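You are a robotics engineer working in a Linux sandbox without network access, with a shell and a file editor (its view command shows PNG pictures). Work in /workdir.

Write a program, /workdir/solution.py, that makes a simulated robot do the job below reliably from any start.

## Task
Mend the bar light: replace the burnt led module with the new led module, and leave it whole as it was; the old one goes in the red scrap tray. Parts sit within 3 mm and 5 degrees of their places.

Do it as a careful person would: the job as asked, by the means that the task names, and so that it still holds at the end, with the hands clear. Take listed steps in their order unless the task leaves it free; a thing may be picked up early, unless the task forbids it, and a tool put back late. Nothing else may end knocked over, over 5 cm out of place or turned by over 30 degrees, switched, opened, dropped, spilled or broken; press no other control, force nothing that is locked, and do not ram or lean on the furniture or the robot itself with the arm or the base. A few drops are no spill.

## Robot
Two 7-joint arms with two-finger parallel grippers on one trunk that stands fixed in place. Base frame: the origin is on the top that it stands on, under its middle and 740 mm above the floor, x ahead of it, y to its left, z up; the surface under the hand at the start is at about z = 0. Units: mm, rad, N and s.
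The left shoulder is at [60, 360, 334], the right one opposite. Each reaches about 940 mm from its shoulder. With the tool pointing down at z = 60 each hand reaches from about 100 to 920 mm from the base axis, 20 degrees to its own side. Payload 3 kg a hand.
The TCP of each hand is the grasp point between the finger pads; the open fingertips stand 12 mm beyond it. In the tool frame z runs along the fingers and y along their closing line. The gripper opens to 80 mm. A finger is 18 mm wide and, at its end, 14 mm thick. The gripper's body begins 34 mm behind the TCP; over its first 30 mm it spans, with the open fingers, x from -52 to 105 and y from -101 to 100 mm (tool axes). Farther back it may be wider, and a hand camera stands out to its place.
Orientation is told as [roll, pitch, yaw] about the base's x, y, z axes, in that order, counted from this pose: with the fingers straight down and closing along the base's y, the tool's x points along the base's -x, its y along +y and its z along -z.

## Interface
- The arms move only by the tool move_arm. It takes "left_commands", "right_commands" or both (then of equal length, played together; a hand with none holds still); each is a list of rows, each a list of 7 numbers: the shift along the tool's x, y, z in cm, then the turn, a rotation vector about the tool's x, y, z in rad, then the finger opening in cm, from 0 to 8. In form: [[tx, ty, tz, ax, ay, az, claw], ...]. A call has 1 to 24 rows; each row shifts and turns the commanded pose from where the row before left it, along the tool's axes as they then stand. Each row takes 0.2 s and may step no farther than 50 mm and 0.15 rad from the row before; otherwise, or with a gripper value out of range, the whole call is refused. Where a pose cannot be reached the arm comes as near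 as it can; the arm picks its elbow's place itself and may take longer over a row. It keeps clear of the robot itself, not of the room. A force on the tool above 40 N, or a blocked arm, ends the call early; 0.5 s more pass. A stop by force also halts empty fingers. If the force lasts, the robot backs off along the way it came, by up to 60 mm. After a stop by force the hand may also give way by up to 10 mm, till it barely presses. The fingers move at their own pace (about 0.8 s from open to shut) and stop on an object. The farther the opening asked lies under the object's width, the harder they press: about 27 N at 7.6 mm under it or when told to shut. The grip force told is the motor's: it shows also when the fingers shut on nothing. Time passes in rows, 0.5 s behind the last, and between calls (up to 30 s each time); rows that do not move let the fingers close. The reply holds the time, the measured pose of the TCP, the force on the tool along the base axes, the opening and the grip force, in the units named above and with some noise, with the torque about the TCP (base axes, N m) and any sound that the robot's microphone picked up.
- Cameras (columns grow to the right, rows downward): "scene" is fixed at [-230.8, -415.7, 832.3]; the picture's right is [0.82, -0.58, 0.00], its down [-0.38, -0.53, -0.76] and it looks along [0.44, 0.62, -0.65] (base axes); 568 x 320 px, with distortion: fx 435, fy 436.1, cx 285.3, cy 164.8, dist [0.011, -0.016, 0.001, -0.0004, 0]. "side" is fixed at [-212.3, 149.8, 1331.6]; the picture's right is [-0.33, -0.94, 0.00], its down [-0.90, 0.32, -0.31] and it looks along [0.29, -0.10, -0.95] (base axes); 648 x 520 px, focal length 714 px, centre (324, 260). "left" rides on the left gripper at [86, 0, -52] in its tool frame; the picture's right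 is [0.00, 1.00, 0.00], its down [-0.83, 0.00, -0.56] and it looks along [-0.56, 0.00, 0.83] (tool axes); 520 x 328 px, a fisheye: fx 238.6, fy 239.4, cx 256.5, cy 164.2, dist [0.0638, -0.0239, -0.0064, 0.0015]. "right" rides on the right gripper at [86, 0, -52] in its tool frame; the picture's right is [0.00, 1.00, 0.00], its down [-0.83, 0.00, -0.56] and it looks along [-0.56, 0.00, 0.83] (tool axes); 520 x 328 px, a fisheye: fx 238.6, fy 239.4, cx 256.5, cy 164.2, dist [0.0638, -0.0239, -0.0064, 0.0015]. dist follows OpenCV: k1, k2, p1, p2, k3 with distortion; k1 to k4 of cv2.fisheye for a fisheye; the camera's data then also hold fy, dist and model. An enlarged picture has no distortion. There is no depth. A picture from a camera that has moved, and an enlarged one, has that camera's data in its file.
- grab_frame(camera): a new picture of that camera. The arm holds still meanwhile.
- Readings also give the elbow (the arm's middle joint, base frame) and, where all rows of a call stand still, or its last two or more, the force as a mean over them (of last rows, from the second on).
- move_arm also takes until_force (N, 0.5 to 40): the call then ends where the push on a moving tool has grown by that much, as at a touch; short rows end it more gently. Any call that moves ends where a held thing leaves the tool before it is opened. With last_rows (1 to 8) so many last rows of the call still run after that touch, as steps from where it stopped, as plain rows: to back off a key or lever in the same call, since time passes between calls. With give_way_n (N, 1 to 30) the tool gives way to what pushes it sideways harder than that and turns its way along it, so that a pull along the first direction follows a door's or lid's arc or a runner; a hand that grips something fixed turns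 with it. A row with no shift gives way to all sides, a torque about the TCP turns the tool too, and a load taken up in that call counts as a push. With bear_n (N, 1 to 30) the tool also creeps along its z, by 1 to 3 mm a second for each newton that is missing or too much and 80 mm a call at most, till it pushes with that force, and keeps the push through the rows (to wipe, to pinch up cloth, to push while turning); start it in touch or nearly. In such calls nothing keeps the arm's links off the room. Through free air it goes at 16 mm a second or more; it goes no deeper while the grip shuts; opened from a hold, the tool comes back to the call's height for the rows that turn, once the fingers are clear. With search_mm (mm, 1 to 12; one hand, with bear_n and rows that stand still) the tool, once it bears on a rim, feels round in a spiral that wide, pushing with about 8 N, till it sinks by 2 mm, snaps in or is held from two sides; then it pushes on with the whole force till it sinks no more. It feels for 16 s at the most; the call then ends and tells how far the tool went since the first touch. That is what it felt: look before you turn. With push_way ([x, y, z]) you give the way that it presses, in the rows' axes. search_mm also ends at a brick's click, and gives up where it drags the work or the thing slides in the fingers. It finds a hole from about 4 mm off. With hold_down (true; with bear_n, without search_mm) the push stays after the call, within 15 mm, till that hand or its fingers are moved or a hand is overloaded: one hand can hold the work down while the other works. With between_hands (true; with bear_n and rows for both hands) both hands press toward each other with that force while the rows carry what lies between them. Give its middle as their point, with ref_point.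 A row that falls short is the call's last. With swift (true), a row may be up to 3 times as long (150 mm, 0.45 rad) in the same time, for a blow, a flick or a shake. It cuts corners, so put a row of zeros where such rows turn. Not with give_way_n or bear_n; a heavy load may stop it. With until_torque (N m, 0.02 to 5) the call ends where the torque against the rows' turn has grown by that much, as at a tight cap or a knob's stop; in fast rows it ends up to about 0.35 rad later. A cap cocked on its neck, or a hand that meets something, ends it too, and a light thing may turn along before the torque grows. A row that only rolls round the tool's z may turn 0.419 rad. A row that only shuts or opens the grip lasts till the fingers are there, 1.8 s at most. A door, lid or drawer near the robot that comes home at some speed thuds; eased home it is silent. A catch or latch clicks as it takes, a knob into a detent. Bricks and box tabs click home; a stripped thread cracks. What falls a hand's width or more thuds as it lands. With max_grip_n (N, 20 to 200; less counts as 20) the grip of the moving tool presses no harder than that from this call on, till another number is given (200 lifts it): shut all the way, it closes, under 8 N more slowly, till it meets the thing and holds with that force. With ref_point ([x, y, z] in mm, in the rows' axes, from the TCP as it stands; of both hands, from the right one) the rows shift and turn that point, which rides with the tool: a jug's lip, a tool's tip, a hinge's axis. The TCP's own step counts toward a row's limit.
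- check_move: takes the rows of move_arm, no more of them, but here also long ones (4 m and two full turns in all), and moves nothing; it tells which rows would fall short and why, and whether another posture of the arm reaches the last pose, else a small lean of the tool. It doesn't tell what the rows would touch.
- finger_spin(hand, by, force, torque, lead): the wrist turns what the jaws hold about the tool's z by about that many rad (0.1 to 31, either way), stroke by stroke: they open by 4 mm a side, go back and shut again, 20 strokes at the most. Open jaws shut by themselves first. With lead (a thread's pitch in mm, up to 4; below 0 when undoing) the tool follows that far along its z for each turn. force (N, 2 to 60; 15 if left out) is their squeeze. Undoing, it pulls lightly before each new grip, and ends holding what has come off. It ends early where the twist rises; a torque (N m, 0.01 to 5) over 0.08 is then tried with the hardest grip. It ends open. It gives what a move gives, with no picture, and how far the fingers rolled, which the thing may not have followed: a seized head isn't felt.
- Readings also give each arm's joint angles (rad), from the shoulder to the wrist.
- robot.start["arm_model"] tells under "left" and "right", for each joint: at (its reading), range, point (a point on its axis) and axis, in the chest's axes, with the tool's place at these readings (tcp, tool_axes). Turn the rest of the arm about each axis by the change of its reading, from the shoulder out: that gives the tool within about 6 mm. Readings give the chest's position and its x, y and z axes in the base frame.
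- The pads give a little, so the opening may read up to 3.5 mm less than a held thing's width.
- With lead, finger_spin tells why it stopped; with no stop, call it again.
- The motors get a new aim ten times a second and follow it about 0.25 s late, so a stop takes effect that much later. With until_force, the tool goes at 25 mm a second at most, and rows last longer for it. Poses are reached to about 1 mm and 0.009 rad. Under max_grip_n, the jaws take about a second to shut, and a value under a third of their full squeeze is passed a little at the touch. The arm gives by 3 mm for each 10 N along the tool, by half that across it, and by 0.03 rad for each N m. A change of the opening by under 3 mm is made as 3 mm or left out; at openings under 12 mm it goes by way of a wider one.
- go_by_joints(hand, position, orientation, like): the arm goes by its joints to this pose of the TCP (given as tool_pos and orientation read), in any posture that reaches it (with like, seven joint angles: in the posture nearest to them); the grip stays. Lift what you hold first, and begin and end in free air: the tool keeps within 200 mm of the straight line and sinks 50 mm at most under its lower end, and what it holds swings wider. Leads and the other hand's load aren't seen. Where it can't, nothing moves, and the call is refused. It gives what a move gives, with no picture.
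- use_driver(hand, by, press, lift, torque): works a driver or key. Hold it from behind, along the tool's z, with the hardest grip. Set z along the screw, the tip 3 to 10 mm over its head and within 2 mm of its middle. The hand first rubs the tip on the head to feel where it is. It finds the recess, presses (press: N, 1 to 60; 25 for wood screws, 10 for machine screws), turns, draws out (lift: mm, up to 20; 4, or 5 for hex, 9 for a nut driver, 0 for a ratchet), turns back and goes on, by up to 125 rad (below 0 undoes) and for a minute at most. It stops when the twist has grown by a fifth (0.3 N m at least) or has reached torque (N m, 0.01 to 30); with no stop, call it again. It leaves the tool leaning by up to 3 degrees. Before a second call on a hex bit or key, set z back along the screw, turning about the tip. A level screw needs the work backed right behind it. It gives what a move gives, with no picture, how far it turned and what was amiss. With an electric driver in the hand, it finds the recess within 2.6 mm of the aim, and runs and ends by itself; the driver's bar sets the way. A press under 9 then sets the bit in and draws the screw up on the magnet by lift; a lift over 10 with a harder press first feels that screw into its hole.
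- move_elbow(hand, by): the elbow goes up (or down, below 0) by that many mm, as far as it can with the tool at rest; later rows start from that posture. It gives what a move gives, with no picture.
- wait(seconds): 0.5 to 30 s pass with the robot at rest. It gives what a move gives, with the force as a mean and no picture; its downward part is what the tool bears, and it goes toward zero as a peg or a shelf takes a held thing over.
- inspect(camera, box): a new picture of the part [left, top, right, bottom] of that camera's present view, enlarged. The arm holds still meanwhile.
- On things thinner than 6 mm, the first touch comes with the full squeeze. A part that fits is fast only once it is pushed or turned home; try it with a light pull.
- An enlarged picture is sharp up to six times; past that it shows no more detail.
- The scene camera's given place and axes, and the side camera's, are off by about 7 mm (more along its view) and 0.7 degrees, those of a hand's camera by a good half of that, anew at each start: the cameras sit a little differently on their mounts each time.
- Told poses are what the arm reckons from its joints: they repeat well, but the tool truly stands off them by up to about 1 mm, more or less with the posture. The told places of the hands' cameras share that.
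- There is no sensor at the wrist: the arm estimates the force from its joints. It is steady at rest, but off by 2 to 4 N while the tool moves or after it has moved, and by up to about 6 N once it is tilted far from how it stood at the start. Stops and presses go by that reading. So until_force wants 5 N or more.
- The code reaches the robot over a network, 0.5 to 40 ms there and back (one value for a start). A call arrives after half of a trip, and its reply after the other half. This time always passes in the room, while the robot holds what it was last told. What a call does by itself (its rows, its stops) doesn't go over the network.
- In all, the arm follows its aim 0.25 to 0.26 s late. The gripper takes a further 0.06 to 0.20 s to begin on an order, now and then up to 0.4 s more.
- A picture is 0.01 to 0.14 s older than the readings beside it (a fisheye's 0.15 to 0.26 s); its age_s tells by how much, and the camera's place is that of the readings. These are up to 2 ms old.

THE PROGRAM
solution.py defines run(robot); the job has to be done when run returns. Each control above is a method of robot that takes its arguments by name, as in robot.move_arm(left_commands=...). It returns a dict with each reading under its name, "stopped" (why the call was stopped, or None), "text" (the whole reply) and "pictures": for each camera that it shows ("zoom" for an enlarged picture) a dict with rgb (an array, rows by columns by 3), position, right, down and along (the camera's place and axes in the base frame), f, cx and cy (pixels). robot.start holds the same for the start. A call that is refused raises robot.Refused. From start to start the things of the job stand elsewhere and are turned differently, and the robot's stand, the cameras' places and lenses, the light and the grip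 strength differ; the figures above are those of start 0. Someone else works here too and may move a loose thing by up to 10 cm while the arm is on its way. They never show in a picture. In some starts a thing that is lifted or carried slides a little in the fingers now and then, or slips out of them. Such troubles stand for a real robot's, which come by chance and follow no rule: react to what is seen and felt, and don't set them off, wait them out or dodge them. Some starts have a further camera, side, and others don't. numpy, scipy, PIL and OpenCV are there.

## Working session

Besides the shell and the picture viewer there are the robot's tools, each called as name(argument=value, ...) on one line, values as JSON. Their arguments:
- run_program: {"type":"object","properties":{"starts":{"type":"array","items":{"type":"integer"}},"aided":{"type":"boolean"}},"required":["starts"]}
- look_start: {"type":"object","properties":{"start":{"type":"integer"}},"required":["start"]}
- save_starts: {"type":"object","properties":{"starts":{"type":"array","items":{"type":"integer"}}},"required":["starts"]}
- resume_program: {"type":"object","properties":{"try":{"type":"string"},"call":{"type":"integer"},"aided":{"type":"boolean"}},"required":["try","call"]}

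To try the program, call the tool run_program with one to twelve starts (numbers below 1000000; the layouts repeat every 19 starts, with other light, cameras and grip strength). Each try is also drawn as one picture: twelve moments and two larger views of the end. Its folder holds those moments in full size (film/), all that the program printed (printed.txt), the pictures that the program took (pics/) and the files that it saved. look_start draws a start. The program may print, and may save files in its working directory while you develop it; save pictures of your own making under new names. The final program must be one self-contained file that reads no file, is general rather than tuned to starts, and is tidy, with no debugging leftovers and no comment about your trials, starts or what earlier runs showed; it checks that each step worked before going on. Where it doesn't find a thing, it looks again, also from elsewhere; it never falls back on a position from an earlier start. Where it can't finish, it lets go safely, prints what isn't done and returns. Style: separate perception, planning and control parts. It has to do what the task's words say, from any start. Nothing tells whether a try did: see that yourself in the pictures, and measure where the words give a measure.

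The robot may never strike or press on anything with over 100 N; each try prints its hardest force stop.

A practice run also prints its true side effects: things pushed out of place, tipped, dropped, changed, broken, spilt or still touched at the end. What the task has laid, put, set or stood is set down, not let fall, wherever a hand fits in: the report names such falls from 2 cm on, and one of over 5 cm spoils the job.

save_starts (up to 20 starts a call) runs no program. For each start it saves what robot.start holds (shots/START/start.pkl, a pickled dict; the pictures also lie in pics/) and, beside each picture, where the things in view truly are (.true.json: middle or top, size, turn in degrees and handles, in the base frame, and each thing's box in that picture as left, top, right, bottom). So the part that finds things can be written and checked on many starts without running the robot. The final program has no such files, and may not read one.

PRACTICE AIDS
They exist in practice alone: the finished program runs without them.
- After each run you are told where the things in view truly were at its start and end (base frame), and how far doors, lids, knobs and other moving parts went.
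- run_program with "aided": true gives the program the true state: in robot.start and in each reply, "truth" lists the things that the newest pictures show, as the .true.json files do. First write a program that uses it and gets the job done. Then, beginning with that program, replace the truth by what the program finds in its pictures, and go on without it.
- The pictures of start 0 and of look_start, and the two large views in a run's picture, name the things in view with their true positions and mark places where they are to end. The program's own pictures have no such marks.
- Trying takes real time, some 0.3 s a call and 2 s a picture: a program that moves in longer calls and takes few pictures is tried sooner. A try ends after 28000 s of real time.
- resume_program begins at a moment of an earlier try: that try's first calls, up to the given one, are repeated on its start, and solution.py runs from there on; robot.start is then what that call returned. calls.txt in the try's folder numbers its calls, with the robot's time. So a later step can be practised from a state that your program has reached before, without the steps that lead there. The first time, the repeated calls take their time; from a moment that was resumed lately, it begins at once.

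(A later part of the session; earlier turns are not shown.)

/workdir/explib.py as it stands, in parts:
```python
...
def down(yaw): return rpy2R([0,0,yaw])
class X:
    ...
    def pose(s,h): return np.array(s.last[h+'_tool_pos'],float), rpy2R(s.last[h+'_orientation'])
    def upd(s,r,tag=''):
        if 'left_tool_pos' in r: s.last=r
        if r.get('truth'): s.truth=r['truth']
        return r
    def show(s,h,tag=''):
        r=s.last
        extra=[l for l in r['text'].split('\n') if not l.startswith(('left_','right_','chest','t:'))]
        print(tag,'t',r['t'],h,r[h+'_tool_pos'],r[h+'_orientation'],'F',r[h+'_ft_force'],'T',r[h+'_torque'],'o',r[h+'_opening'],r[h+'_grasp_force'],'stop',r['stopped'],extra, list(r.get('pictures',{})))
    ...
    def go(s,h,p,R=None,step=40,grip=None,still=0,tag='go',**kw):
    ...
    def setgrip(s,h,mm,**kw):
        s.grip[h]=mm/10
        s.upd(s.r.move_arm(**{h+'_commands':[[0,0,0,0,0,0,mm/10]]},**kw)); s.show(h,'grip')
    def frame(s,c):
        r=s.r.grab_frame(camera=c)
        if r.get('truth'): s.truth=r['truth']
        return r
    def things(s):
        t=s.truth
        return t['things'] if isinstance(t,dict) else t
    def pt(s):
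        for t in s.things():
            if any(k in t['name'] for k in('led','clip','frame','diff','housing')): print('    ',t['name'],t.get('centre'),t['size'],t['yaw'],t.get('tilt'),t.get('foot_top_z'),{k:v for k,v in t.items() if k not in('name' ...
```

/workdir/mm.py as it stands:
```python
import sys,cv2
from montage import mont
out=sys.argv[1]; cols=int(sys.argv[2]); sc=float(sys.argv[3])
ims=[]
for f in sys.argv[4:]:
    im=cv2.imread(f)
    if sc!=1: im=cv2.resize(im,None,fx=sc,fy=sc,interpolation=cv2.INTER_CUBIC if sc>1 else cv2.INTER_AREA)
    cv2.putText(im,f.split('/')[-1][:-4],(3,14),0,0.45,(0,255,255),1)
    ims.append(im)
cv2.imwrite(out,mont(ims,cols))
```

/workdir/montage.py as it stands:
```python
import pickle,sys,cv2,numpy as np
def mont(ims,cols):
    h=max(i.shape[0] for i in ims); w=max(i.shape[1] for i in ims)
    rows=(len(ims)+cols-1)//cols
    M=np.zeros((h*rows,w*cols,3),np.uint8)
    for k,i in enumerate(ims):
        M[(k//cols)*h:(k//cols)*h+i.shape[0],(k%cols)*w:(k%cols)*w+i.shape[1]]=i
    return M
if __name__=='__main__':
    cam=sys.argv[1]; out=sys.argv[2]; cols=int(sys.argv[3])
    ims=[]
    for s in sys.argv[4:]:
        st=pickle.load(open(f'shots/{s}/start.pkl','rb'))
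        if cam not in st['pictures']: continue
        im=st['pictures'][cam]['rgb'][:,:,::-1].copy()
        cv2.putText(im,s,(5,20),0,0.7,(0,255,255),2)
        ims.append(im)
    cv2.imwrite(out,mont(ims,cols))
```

View /workdir/v/a.png

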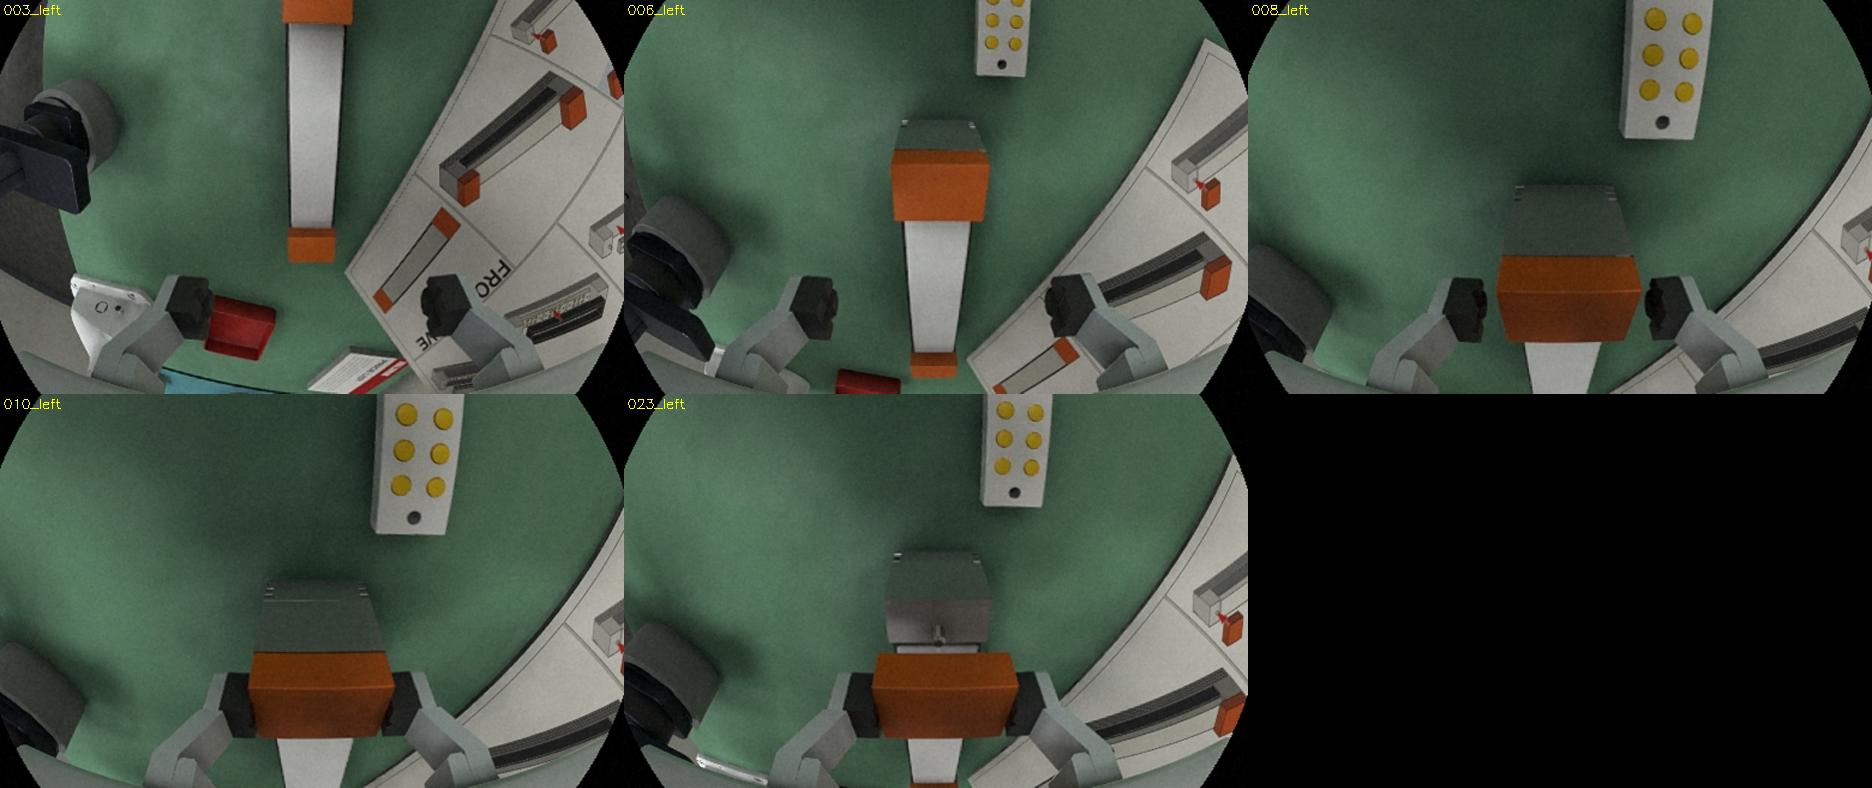

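```bash
cd /workdir; sed -i "s/if not l.startswith(('left_','right_','chest','t:'))/if not l.startswith(('left_','right_','chest','t:','left joints','right joints'))/" explib.py
cat > e1.py <<'E'
def run(robot):
    x=X(robot); h='right'
    yaw=math.radians(107.2)
    c=np.array([241.3,61.7,0]); u=np.array([math.cos(yaw),math.sin(yaw),0])
    R=down(yaw); Z=np.array([0,0,1.])
    def zoom(b=(130,60,390,300)): robot.inspect(camera=h,box=list(b))
    x.go(h,[300,-80,330],down(0.6))
    x.go(h,c+200*Z,R)
    def pick(p,z,w,R):
        x.go(h,p+(z+50)*Z,R,grip=w+20)
        x.go(h,p+z*Z,R,step=15,still=1)
        x.setgrip(h,0)
        x.go(h,p+(z+12)*Z,R,step=4,still=2)
        x.go(h,p+(z+65)*Z,R,still=2)
    def put(p,z,w,R):
        x.go(h,p+(z+90)*Z,R)
        x.go(h,p+(z+8)*Z,R)
        x.go(h,p+(z-5)*Z,R,step=3,until_force=6)
        x.setgrip(h,w+16)
        x.go(h,p+(z+90)*Z,R)
    pick(c+103*u,58,44,R); zoom()
    put(np.array([220,-130,0]),14,44,R)
    pick(c-103*u,58,44,R); zoom()
    put(np.array([220,-80,0.]),14,44,R)
    x.go(h,c+130*Z,R); x.frame(h); x.pt()
    pick(c,47.5,38,R); x.frame(h); x.frame('scene'); robot.inspect(camera='scene',box=[270,170,400,290])
    put(np.array([165,110,0.]),19.5,38,R)
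    x.go(h,c+130*Z,R); x.frame(h); zoom((170,0,340,170)); x.pt()
    pick(c,32,44,R); x.frame(h)
    put(np.array([240,280,0.]),16,44,down(math.radians(60)))
    x.go(h,c+130*Z,R); x.frame(h); zoom((170,0,340,170)); x.pt()
    x.go(h,c+70*u+130*Z,R); x.frame(h); zoom((170,0,340,170))
    x.frame('side'); robot.inspect(camera='side',box=[225,190,350,290]); x.pt()
E
cat explib.py e1.py > solution.py
```

```text
(no output)
```

run_program(starts=[0], aided=true)

```text
start 0: the program ran to its end; ended at 66 s after 61 calls; force stops 0; side effects: none; picture: runs/004_start0/film.png
truly, at the start (base frame, mm): bar light housing middle [241.0, 62.0, 26.0], turned -73.0 degrees; led module middle [218.0, 242.0, 17.0], turned -71.0 degrees; glare frame middle [241.0, 62.0, 25.0], turned -73.0 degrees; opal diffuser middle [241.0, 62.0, 36.0], turned -73.0 degrees; end clip middle [211.0, 160.0, 52.0], turned -73.0 degrees; end clip middle [272.0, -37.0, 52.0], turned -73.0 degrees; scrap top [230.0, -290.0, 4.0], turned -90.0 degrees; leaflet middle [447.0, 95.0, 133.0], turned -93.0 degrees; black antistatic tote middle [500.0, 440.0, 28.0], turned -91.0 degrees; red scrap tray middle [230.0, -290.0, 15.0], turned -90.0 degrees; module rest middle [218.0, 242.0, 6.0], turned 19.0 degrees; price list book middle [500.0, -410.0, 8.0], turned -94.0 degrees
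truly, at the end (base frame, mm): bar light housing middle [237.0, 81.0, 26.0], turned -75.0 degrees; led module middle [221.0, 139.0, 21.0], turned -75.0 degrees; led module middle [218.0, 242.0, 17.0], turned -71.0 degrees; led module middle [252.0, 23.0, 21.0], turned -75.0 degrees; glare frame middle [254.0, 271.0, 31.0], turned -114.0 degrees; opal diffuser middle [158.0, 130.0, 8.0], turned -72.0 degrees; end clip middle [220.0, -131.0, 8.0], turned -73.0 degrees; end clip middle [214.0, -60.0, 8.0], turned -73.0 degrees; burnt led module middle [237.0, 81.0, 21.0], turned -75.0 degrees; module rest middle [218.0, 242.0, 6.0], turned 19.0 degrees; leaflet middle [447.0, 95.0, 133.0], turned -93.0 degrees; black antistatic tote middle [500.0, 440.0, 28.0], turned -91.0 degrees; red scrap tray middle [230.0, -290.0, 15.0], turned -90.0 degrees
 []
go t 57.7 right [240.1, 256.1, 55.7] [0.0, 0.0, 1.143] F [-2.1, 0.0, 0.9] T [-0.09, -0.25, 0.12] o 43.7 25.8 stop None ["right hand out of reach, approached as far as the arm can: row 2 (row 2: the arm would meet the robot's body; short by 7.0 mm and 0.017 rad)"] []
go t 61.6 right [240.3, 255.8, 55.2] [0.002, 0.0, 1.143] F [-1.7, 0.0, 1.0] T [0.0, -0.19, 0.06] o 43.5 25.9 stop None [] []
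grip t 62.5 right [240.1, 256.2, 55.3] [0.002, 0.0, 1.143] F [-1.6, 0.4, 1.4] T [-0.07, -0.12, 0.1] o 59.7 0.0 stop None [] []
go t 63.3 right [240.0, 256.2, 55.2] [0.002, 0.0, 1.143] F [-1.7, 0.5, 1.1] T [-0.09, -0.12, 0.11] o 59.7 0.0 stop None ['right hand out of reach, approached as far as the arm can: row 1 (row 1: the arm would meet the other arm; short by 28.0 mm and 0.052 rad)'] []
go t 65.0 right [239.5, 62.3, 130.6] [0.0, -0.003, 1.869] F [1.0, 2.7, 0.6] T [-0.35, 0.22, -0.03] o 59.7 0.1 stop None [] []
     bar light housing [237.0, 81.0, 26.0] [238.0, 44.0, 52.0] -75.0 0 [0.0, 52.0] {}
     led module [221.0, 139.0, 21.0] [56.0, 26.0, 10.0] -75.0 0 [16.0, 26.0] {}
     led module [218.0, 242.0, 17.0] [56.0, 26.0, 10.0] -71.0 0 [12.0, 22.0] {}
     led module [252.0, 23.0, 21.0] [56.0, 26.0, 10.0] -75.0 0 [16.0, 26.0] {}
     glare frame [254.0, 271.0, 31.0] [186.0, 44.0, 18.0] -114.0 14 [0.0, 63.0] {}
     opal diffuser [158.0, 130.0, 8.0] [186.0, 38.0, 16.0] -72.0 0 [0.0, 16.0] {}
     end clip [220.0, -131.0, 8.0] [32.0, 44.0, 15.0] -73.0 0 [0.0, 15.0] {}
     end clip [214.0, -60.0, 8.0] [32.0, 44.0, 15.0] -73.0 0 [0.0, 15.0] {}
     burnt led module [237.0, 81.0, 21.0] [56.0, 26.0, 10.0] -75.0 0 [16.0, 26.0] {}
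go t 66.0 right [221.8, 128.1, 129.4] [0.002, 0.003, 1.866] F [-1.8, 0.2, -1.5] T [-0.2, -0.31, 0.08] o 59.7 0.1 stop None [] []
     bar light housing [237.0, 81.0, 26.0] [238.0, 44.0, 52.0] -75.0 0 [0.0, 52.0] {}
     led module [221.0, 139.0, 21.0] [56.0, 26.0, 10.0] -75.0 0 [16.0, 26.0] {}
     led module [218.0, 242.0, 17.0] [56.0, 26.0, 10.0] -71.0 0 [12.0, 22.0] {}
     led module [252.0, 23.0, 21.0] [56.0, 26.0, 10.0] -75.0 0 [16.0, 26.0] {}
     glare frame [254.0, 271.0, 31.0] [186.0, 44.0, 18.0] -114.0 14 [0.0, 63.0] {}
     opal diffuser [158.0, 130.0, 8.0] [186.0, 38.0, 16.0] -72.0 0 [0.0, 16.0] {}
     end clip [220.0, -131.0, 8.0] [32.0, 44.0, 15.0] -73.0 0 [0.0, 15.0] {}
     end clip [214.0, -60.0, 8.0] [32.0, 44.0, 15.0] -73.0 0 [0.0, 15.0] {}
     burnt led module [237.0, 81.0, 21.0] [56.0, 26.0, 10.0] -75.0 0 [16.0, 26.0] {}
```

```bash
cd /workdir; grep -v '^     ' runs/004_start0/printed.txt | sed 's/ T \[[^]]*\]//; s/stop None//; s/\[\] \[\]//' | cut -c1-230; ls runs/004_start0/pics | grep png | tr '\n' ' '
```

```text
go t 1.5 right [299.5, -80.1, 329.9] [-0.004, 0.0, 0.6] F [0.4, 0.9, 0.0] o 80.1 0.0  
go t 4.1 right [240.6, 62.3, 200.4] [0.004, -0.003, 1.871] F [-1.2, 0.9, 0.9] o 80.1 0.0  
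go t 5.4 right [211.4, 160.5, 107.8] [-0.002, 0.0, 1.871] F [-1.9, 0.6, -1.0] o 63.9 0.0  
go t 6.9 right [211.0, 159.0, 58.2] [-0.002, -0.004, 1.871] F [0.9, -0.2, -1.1] o 63.9 0.1  
grip t 8.5 right [211.1, 159.1, 58.3] [-0.002, -0.004, 1.873] F [0.7, -0.4, -0.7] o 43.7 27.7  
go t 10.0 right [210.7, 160.5, 68.4] [0.0, -0.004, 1.871] F [1.2, 0.4, -7.4] o 43.9 26.8  
go t 11.3 right [210.9, 160.6, 125.0] [0.0, 0.003, 1.873] F [-1.7, -0.9, 0.0] o 43.7 26.7  ['heard: pop'] []
go t 14.6 right [218.5, -130.1, 105.1] [0.002, 0.007, 1.866] F [0.6, 2.3, -1.1] o 43.7 26.9  
go t 16.3 right [220.8, -129.8, 21.6] [-0.002, -0.002, 1.873] F [-0.6, 0.8, -0.3] o 43.7 26.4  
go t 17.4 right [219.8, -129.4, 18.5] [-0.002, -0.002, 1.873] F [-0.3, 0.8, -1.0] o 43.7 27.1 stop stopped in row 3 (right hand): the force on the tool changed by as much as was asked; the commanded pose now lies on the row's line
grip t 18.3 right [219.8, -129.4, 18.5] [-0.004, -0.002, 1.873] F [-0.4, 0.7, -0.9] o 59.7 0.0  
go t 19.6 right [220.6, -130.8, 103.5] [0.003, -0.002, 1.869] F [0.4, 0.2, -1.0] o 59.7 0.0  
go t 20.7 right [271.3, -36.7, 108.2] [0.007, 0.004, 1.869] F [-1.9, 0.1, 0.2] o 63.8 0.1  
go t 22.2 right [272.2, -36.2, 58.1] [-0.007, 0.002, 1.869] F [-1.5, 2.1, 0.1] o 63.8 0.2  
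grip t 23.8 right [272.2, -36.3, 58.0] [-0.007, 0.001, 1.878] F [-1.1, 1.7, 0.6] o 43.5 26.6  ['heard: pop'] []
go t 25.5 right [271.9, -36.4, 70.1] [-0.002, -0.005, 1.869] F [-1.9, 0.4, -1.3] o 43.5 26.8  
go t 26.9 right [271.2, -36.8, 123.1] [0.003, 0.0, 1.869] F [-0.5, 0.9, -2.1] o 43.5 26.7  
go t 27.8 right [220.4, -80.7, 103.8] [0.003, 0.0, 1.869] F [-0.2, 0.5, -0.3] o 43.5 26.4  
go t 28.9 right [220.4, -79.1, 21.7] [-0.004, 0.005, 1.869] F [0.1, 0.7, 1.3] o 43.5 27.3  
go t 30.4 right [219.8, -79.5, 13.9] [0.002, -0.002, 1.876] F [-0.8, 0.0, 1.0] o 43.5 27.3 stop stopped in row 5 (right hand): the force on the tool changed by as much as was asked; the commanded pose now lies on the row's line, a
grip t 31.4 right [219.8, -79.5, 13.9] [0.002, -0.002, 1.876] F [-0.8, 0.0, 0.6] o 59.5 0.0  
go t 32.5 right [219.9, -80.2, 103.9] [-0.001, 0.0, 1.867] F [-0.7, 2.0, -1.0] o 59.5 0.1  
go t 33.8 right [242.2, 61.6, 129.8] [0.0, 0.004, 1.876] F [-1.5, 0.4, 0.1] o 59.5 0.0  
go t 34.6 right [240.3, 62.1, 97.5] [0.0, 0.0, 1.868] F [-0.3, 0.5, 0.7] o 59.5 0.1  
go t 36.1 right [241.7, 61.4, 47.4] [0.0, 0.0, 1.868] F [-0.6, 0.0, -0.4] o 59.5 0.0  
grip t 37.2 right [241.6, 61.4, 47.4] [0.0, 0.0, 1.868] F [-0.9, 0.0, -0.1] o 37.6 27.1  
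go t 38.9 right [241.0, 61.6, 59.3] [0.0, 0.0, 1.876] F [-0.9, 0.4, -2.8] o 37.6 26.8  
go t 40.2 right [241.5, 61.7, 112.2] [0.0, -0.002, 1.868] F [-0.1, 0.7, -2.0] o 37.6 27.2  
go t 41.7 right [164.6, 110.5, 109.8] [-0.002, -0.001, 1.873] F [-1.7, -0.9, -1.5] o 37.6 27.0  
go t 42.8 right [165.6, 109.7, 27.6] [-0.002, -0.003, 1.873] F [-0.4, 1.1, -1.4] o 37.6 27.6  
go t 44.0 right [165.0, 109.7, 24.0] [0.0, -0.001, 1.873] F [0.0, 1.4, -1.4] o 37.6 26.9 stop stopped in row 3 (right hand): the force on the tool changed by as much as was asked; the commanded pose now lies on the row's line, as 
grip t 44.9 right [165.0, 109.7, 24.0] [-0.002, -0.001, 1.873] F [-0.7, 1.6, -0.3] o 53.6 0.0  
go t 46.0 right [164.8, 109.7, 109.5] [0.005, 0.0, 1.867] F [-0.9, 1.2, -1.1] o 53.6 0.1  
go t 47.2 right [242.0, 61.4, 130.9] [0.001, 0.0, 1.871] F [-0.9, 1.4, -1.2] o 53.6 0.0  
go t 48.1 right [241.4, 62.2, 80.9] [-0.003, 0.004, 1.871] F [-1.7, -0.2, -0.2] o 63.6 0.1  
go t 49.7 right [241.7, 62.3, 32.3] [0.002, -0.004, 1.873] F [-1.1, 1.0, -0.7] o 63.6 0.0  
grip t 51.1 right [241.7, 62.0, 32.5] [0.003, -0.004, 1.873] F [-1.4, 1.2, -1.1] o 44.0 26.4  
go t 52.6 right [240.6, 61.7, 43.9] [-0.002, 0.003, 1.871] F [-0.7, 1.2, -1.9] o 44.0 26.3  
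go t 53.9 right [241.5, 61.0, 97.0] [0.002, -0.002, 1.871] F [-0.5, 2.0, -0.8] o 44.0 26.3  
go t 56.5 right [240.2, 219.5, 103.3] [-0.005, -0.004, 1.272] F [-1.6, 0.7, -2.1] o 44.0 26.6  ['right hand out of reach, approached as far as the arm can: row 5 (row 5: the arm would meet the other arm; short by 24.0 mm and 0.087
go t 57.7 right [240.1, 256.1, 55.7] [0.0, 0.0, 1.143] F [-2.1, 0.0, 0.9] o 43.7 25.8  ["right hand out of reach, approached as far as the arm can: row 2 (row 2: the arm would meet the robot's body; short by 7.0 mm and 0.017 rad)"
go t 61.6 right [240.3, 255.8, 55.2] [0.002, 0.0, 1.143] F [-1.7, 0.0, 1.0] o 43.5 25.9  
grip t 62.5 right [240.1, 256.2, 55.3] [0.002, 0.0, 1.143] F [-1.6, 0.4, 1.4] o 59.7 0.0  
go t 63.3 right [240.0, 256.2, 55.2] [0.002, 0.0, 1.143] F [-1.7, 0.5, 1.1] o 59.7 0.0  ['right hand out of reach, approached as far as the arm can: row 1 (row 1: the arm would meet the other arm; short by 28.0 mm and 0.052 rad)']
go t 65.0 right [239.5, 62.3, 130.6] [0.0, -0.003, 1.869] F [1.0, 2.7, 0.6] o 59.7 0.1  
go t 66.0 right [221.8, 128.1, 129.4] [0.002, 0.003, 1.866] F [-1.8, 0.2, -1.5] o 59.7 0.1  
000_left.png 000_right.png 000_scene.png 000_side.png 010_zoom.png 023_zoom.png 031_right.png 039_right.png 040_scene.png 041_zoom.png 049_right.png 050_zoom.png 057_right.png 066_right.png 067_zoom.png 069_right.png 070_zoom.png 071_side.png 072_zoom.png 
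```

View /workdir/runs/004_start0/film.png

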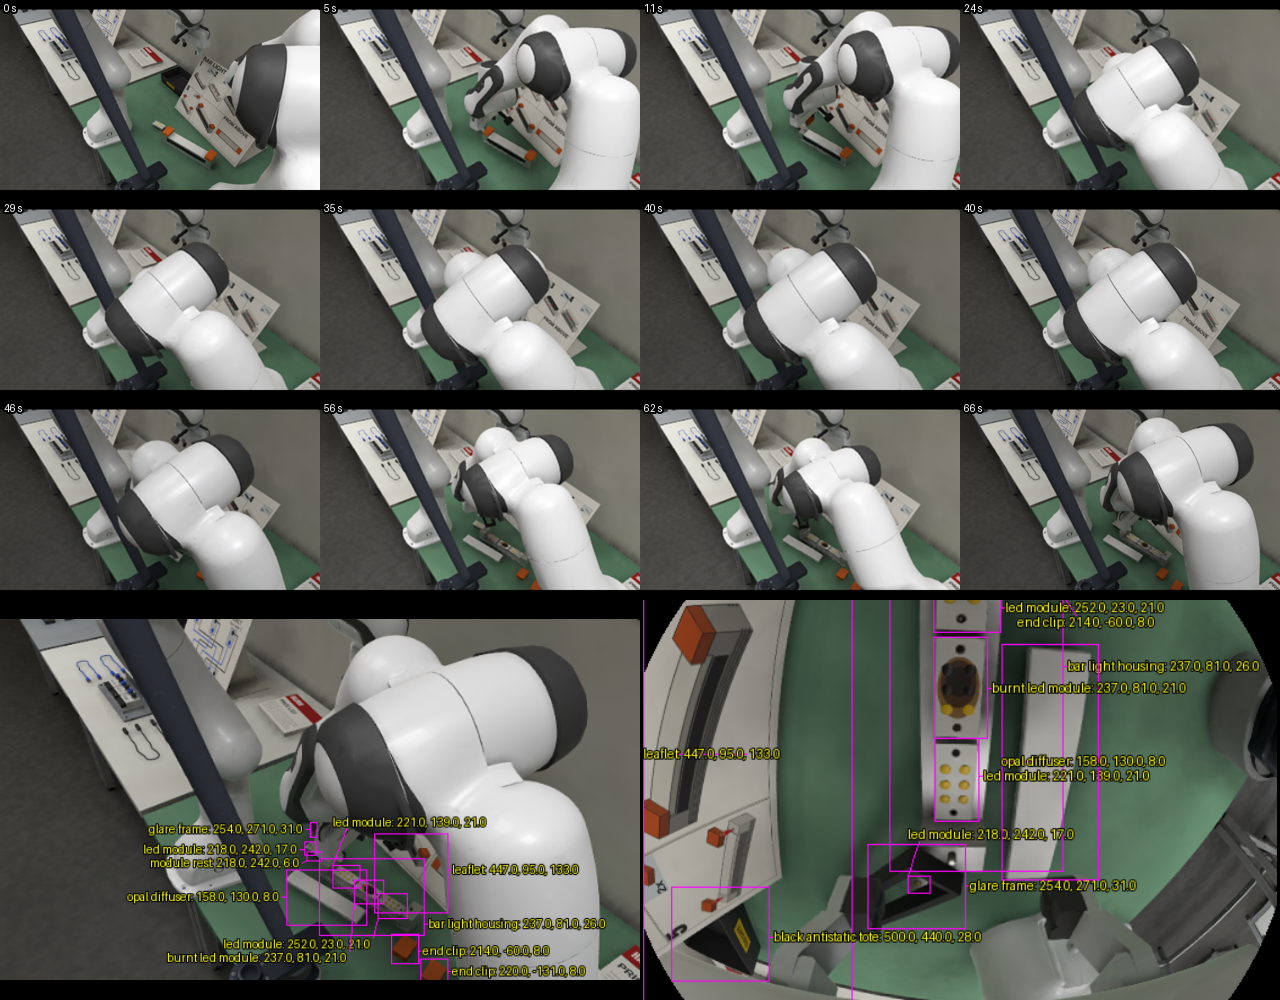

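```bash
cd /workdir; grep -n -A9 -E 't (33.8|47.2)' runs/004_start0/printed.txt | grep -v '^[0-9]*-g' | cut -c1-130; P=runs/004_start0/pics; python3 mm.py v/a.png 3 1.2 $P/010_zoom.png $P/023_zoom.png $P/031_right.png $P/039_right.png $P/041_zoom.png $P/049_right.png $P/050_zoom.png $P/057_right.png $P/066_right.png
```

```text
23:go t 33.8 right [242.2, 61.6, 129.8] [0.0, 0.004, 1.876] F [-1.5, 0.4, 0.1] T [-0.04, -0.23, 0.05] o 59.5 0.0 stop None [] []
24-     bar light housing [235.0, 82.0, 26.0] [238.0, 44.0, 52.0] -73.0 0 [0.0, 52.0] {}
25-     led module [218.0, 242.0, 17.0] [56.0, 26.0, 10.0] -71.0 0 [12.0, 22.0] {}
26-     glare frame [235.0, 81.0, 25.0] [186.0, 44.0, 18.0] -73.0 0 [16.0, 34.0] {}
27-     opal diffuser [235.0, 81.0, 36.0] [186.0, 38.0, 16.0] -73.0 0 [28.0, 44.0] {}
28-     end clip [220.0, -131.0, 8.0] [32.0, 44.0, 15.0] -73.0 0 [0.0, 15.0] {}
29-     end clip [214.0, -60.0, 8.0] [32.0, 44.0, 15.0] -73.0 0 [0.0, 15.0] {}
--
40:go t 47.2 right [242.0, 61.4, 130.9] [0.001, 0.0, 1.871] F [-0.9, 1.4, -1.2] T [-0.15, -0.05, -0.02] o 53.6 0.0 stop None [] []
41-     bar light housing [240.0, 83.0, 26.0] [238.0, 44.0, 52.0] -75.0 0 [0.0, 52.0] {}
42-     led module [225.0, 141.0, 21.0] [56.0, 26.0, 10.0] -75.0 0 [16.0, 26.0] {}
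43-     led module [218.0, 242.0, 17.0] [56.0, 26.0, 10.0] -71.0 0 [12.0, 22.0] {}
44-     led module [256.0, 25.0, 21.0] [56.0, 26.0, 10.0] -75.0 0 [16.0, 26.0] {}
45-     glare frame [242.0, 83.0, 25.0] [186.0, 44.0, 18.0] -75.0 0 [16.0, 34.0] {}
46-     opal diffuser [158.0, 130.0, 8.0] [186.0, 38.0, 16.0] -72.0 0 [0.0, 16.0] {}
47-     end clip [220.0, -131.0, 8.0] [32.0, 44.0, 15.0] -73.0 0 [0.0, 15.0] {}
48-     end clip [214.0, -60.0, 8.0] [32.0, 44.0, 15.0] -73.0 0 [0.0, 15.0] {}
49-     burnt led module [241.0, 83.0, 21.0] [56.0, 26.0, 10.0] -75.0 0 [16.0, 26.0] {}
```

View /workdir/v/a.png

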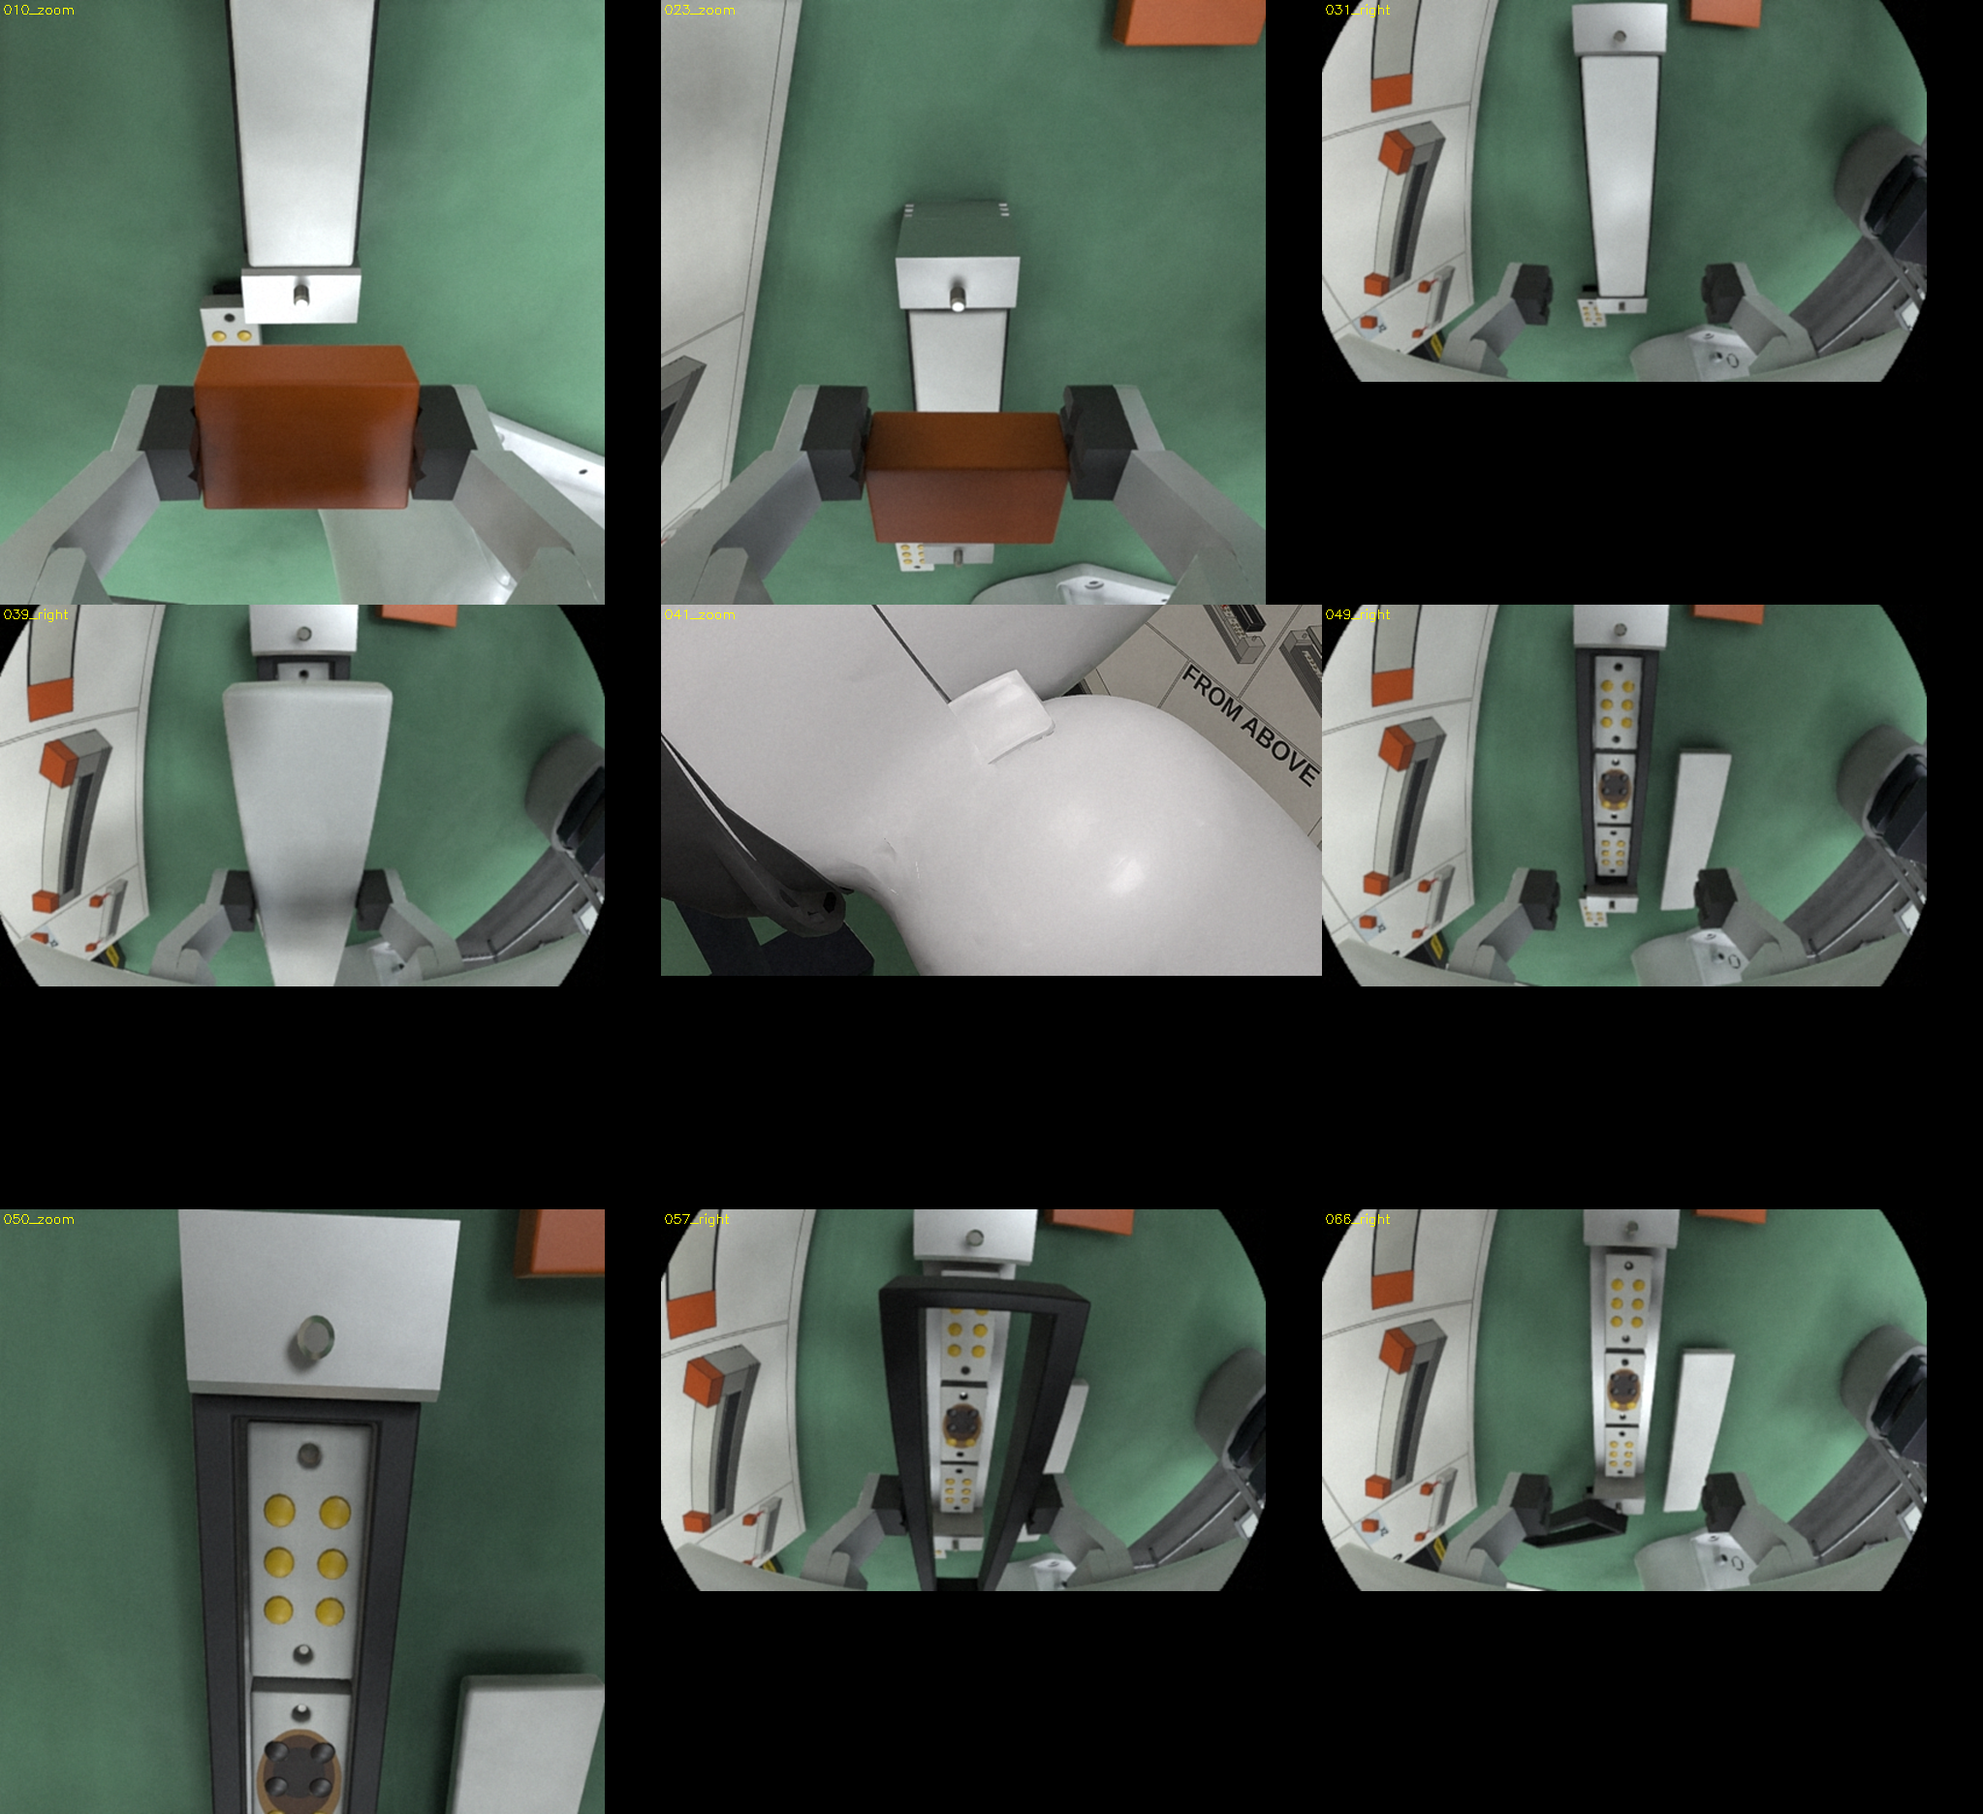

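```bash
cd /workdir; grep -o 'stopped in row.*' runs/004_start0/printed.txt | head -2
python3 - <<'E'
s=open('explib.py').read()
s+='''
    def get(s,name):
        return [t for t in s.things() if t['name']==name]
    def bar(s):
        H=s.get('bar light housing')[0]; cl=s.get('end clip')
        c=np.array(H['centre'],float); yaw=math.radians(H['yaw'])
        if len(cl)==2 and all(abs(k['centre'][2]-52)<2 for k in cl):
            a,b=[np.array(k['centre'],float) for k in cl]; d=a-b
            y=math.atan2(d[1],d[0]); yaw=y if math.cos(y-yaw)>0 else y+math.pi
            c=(a+b+c)/3
        c[2]=0
        return c,yaw
    def rel(s,h,rows,tag='rel',**kw):
        rr=[[r[0]/10,r[1]/10,r[2]/10,*(list(r[3:])+[0,0,0])[:3],s.grip[h]] for r in rows]
        s.upd(s.r.move_arm(**{h+'_commands':rr},**kw)); s.show(h,tag); return s.last
    def hs(s):
        print('       ',[(t['name'][:8],t['centre'],t['yaw'],t['tilt']) for t in s.last.get('truth',[]) if t['name'] in('bar light housing','end clip')])
def wrap(a): return (a+math.pi)%(2*math.pi)-math.pi
Z=np.array([0,0,1.])
def choose(x):
    c,yaw=x.bar()
    h='right' if c[1]>0 else 'left'
    sh=np.array([60,360 if h=='left' else -360,0]); head=math.atan2(*(c-sh)[1::-1])
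    if math.cos(yaw-head)<0: yaw+=math.pi
    yaw=wrap(yaw)
    o='left' if h=='right' else 'right'; sg=1 if o=='left' else -1
    x.go(o,[400,sg*560,400],down(0))
    p,R=x.pose(h); x.go(h,[p[0],p[1],370]); x.go(h,[c[0]+60,c[1],350],down(yaw/2)); x.go(h,c+200*Z,down(yaw))
    return h,c,yaw
'''
open('explib.py','w').write(s)
E
cat > e1.py <<'E'
def run(robot):
    x=X(robot); h,c,yaw=choose(x)
    u=np.array([math.cos(yaw),math.sin(yaw),0]); R=down(yaw)
    x.frame(h)
    for sgn in (1,-1):
        p=c+sgn*103*u
        x.go(h,p+100*Z,R,grip=60); x.go(h,p+58*Z,R,step=15,still=1); x.go(h,p+58*Z,R,still=1); x.frame(h)
        x.setgrip(h,0,max_grip_n=20 if sgn==1 else 200)
        for k in range(10):
            x.rel(h,[[0,0,-1]]+[[0,0,0]]*2,'up'); 
        x.hs()
        for k in range(9):
            x.rel(h,[[0,0,2 if k<4 else 1]]+[[0,0,0]]*2,'dn')
        for k in range(5):
            x.rel(h,[[0,0,1]]+[[0,0,0]]*2,'dn')
        x.hs()
        x.rel(h,[[0,0,-8]]+[[0,0,0]]*2,'up')
        for k in range(6):
            x.rel(h,[[0,0,-1]]+[[0,0,0]]*2,'up')
        x.hs()
        x.rel(h,[[0,0,2]]*3+[[0,0,0]]*2,'dn')
        x.setgrip(h,60); x.go(h,p+100*Z,R)
E
cat explib.py e1.py > solution.py
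```

```text
stopped in row 3 (right hand): the force on the tool changed by as much as was asked; the commanded pose now lies on the row's line, as far along as the tool got ["stopped in row 3 (right hand): the force on the tool changed by as much as was asked; the commanded pose now lies on the row's line, as far along as the tool got"] []
stopped in row 5 (right hand): the force on the tool changed by as much as was asked; the commanded pose now lies on the row's line, as far along as the tool got ["stopped in row 5 (right hand): the force on the tool changed by as much as was asked; the commanded pose now lies on the row's line, as far along as the tool got"] []
```

run_program(starts=[0], aided=true)

```text
start 0: the program ran to its end; ended at 96 s after 83 calls; force stops 0; side effects: none; picture: runs/005_start0/film.png
truly, at the start (base frame, mm): bar light housing middle [241.0, 62.0, 26.0], turned -73.0 degrees; led module middle [218.0, 242.0, 17.0], turned -71.0 degrees; glare frame middle [241.0, 62.0, 25.0], turned -73.0 degrees; opal diffuser middle [241.0, 62.0, 36.0], turned -73.0 degrees; end clip middle [211.0, 160.0, 52.0], turned -73.0 degrees; end clip middle [272.0, -37.0, 52.0], turned -73.0 degrees; scrap top [230.0, -290.0, 4.0], turned -90.0 degrees; leaflet middle [447.0, 95.0, 133.0], turned -93.0 degrees; black antistatic tote middle [500.0, 440.0, 28.0], turned -91.0 degrees; red scrap tray middle [230.0, -290.0, 15.0], turned -90.0 degrees; module rest middle [218.0, 242.0, 6.0], turned 19.0 degrees; price list book middle [500.0, -410.0, 8.0], turned -94.0 degrees
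truly, at the end (base frame, mm): bar light housing middle [241.0, 62.0, 26.0], turned -73.0 degrees; led module middle [218.0, 242.0, 17.0], turned -71.0 degrees; glare frame middle [241.0, 61.0, 25.0], turned -73.0 degrees; opal diffuser middle [241.0, 61.0, 36.0], turned -73.0 degrees; end clip middle [210.0, 160.0, 52.0], turned -73.0 degrees; end clip middle [271.0, -37.0, 52.0], turned -73.0 degrees; scrap top [230.0, -290.0, 4.0], turned -90.0 degrees; leaflet middle [447.0, 95.0, 133.0], turned -93.0 degrees; red scrap tray middle [230.0, -290.0, 15.0], turned -90.0 degrees; module rest middle [218.0, 242.0, 6.0], turned 19.0 degrees; black antistatic tote middle [500.0, 440.0, 28.0], turned -91.0 degrees; price list book middle [500.0, -410.0, 8.0], turned -94.0 degrees
dn t 78.5 right [271.7, -36.1, 59.8] [0.002, 0.005, 1.869] F [-2.4, -1.3, 7.6] T [-0.18, -0.12, 0.07] o 43.7 26.6 stop None [] []
dn t 79.6 right [271.8, -36.5, 58.7] [0.002, 0.005, 1.867] F [-2.7, -1.1, 11.2] T [-0.15, 0.05, 0.09] o 43.7 27.4 stop None ['heard: snap'] []
dn t 80.8 right [271.8, -36.5, 58.7] [0.002, 0.005, 1.867] F [-2.8, -2.1, 14.2] T [-0.15, 0.09, 0.09] o 43.7 26.8 stop None [] []
dn t 81.9 right [271.8, -36.4, 58.7] [0.002, 0.005, 1.867] F [-3.6, -2.9, 17.4] T [-0.17, 0.09, 0.09] o 43.7 27.3 stop None [] []
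dn t 83.0 right [271.9, -36.4, 58.7] [0.002, 0.003, 1.867] F [-4.1, -3.5, 20.3] T [-0.18, 0.09, 0.09] o 43.7 27.0 stop None [] []
dn t 84.1 right [271.9, -36.4, 58.6] [0.002, 0.005, 1.869] F [-4.8, -4.3, 23.4] T [-0.2, 0.09, 0.1] o 43.7 26.7 stop None [] []
dn t 85.2 right [271.9, -36.3, 58.6] [0.002, 0.003, 1.869] F [-5.1, -5.3, 26.5] T [-0.18, 0.11, 0.1] o 43.7 27.3 stop None [] []
        [('bar ligh', [241.0, 62.0, 26.0], -73.0, 0), ('end clip', [211.0, 160.0, 52.0], -73.0, 0), ('end clip', [272.0, -36.0, 52.0], -73.0, 0)]
up t 86.3 right [271.9, -36.3, 58.6] [0.002, 0.003, 1.869] F [-0.3, 0.9, 0.7] T [-0.09, 0.06, 0.11] o 43.7 27.2 stop None [] []
up t 87.5 right [271.7, -36.4, 58.7] [0.002, 0.003, 1.867] F [-1.6, 1.0, -3.0] T [-0.13, 0.04, 0.07] o 43.7 27.0 stop None [] []
up t 88.6 right [271.6, -36.6, 59.4] [0.002, 0.007, 1.869] F [-1.0, 0.9, -4.9] T [-0.28, 0.04, 0.06] o 43.7 27.3 stop None [] []
up t 89.7 right [271.7, -36.6, 60.0] [0.0, 0.009, 1.869] F [-0.7, 1.1, -5.6] T [-0.38, -0.06, 0.06] o 43.7 27.0 stop None [] []
up t 90.8 right [271.9, -36.7, 60.8] [0.0, 0.01, 1.868] F [-0.6, 1.1, -6.2] T [-0.37, -0.13, 0.09] o 43.7 27.9 stop None [] []
up t 91.9 right [271.5, -36.7, 62.3] [0.0, 0.012, 1.866] F [-0.3, 0.7, -5.9] T [-0.46, -0.19, 0.11] o 43.9 26.8 stop None [] []
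up t 93.1 right [271.8, -36.8, 63.2] [0.0, 0.01, 1.868] F [-0.6, 1.9, -6.4] T [-0.46, -0.16, 0.02] o 43.9 26.9 stop None [] []
        [('bar ligh', [241.0, 61.0, 29.0], -73.0, 1), ('end clip', [211.0, 160.0, 52.0], -73.0, 1), ('end clip', [271.0, -37.0, 57.0], -73.0, 1)]
dn t 94.6 right [271.2, -36.8, 58.4] [-0.005, -0.002, 1.866] F [-0.5, -0.3, -0.1] T [0.03, -0.19, 0.1] o 43.9 26.7 stop None [] []
grip t 95.5 right [271.3, -36.6, 58.3] [0.001, 0.003, 1.866] F [-0.3, 0.4, 0.0] T [-0.04, -0.07, 0.12] o 59.8 0.1 stop None [] []
go t 96.4 right [272.0, -37.2, 99.6] [-0.005, -0.003, 1.874] F [-0.7, 0.5, -1.6] T [-0.14, 0.05, -0.04] o 59.8 0.1 stop None [] []
```

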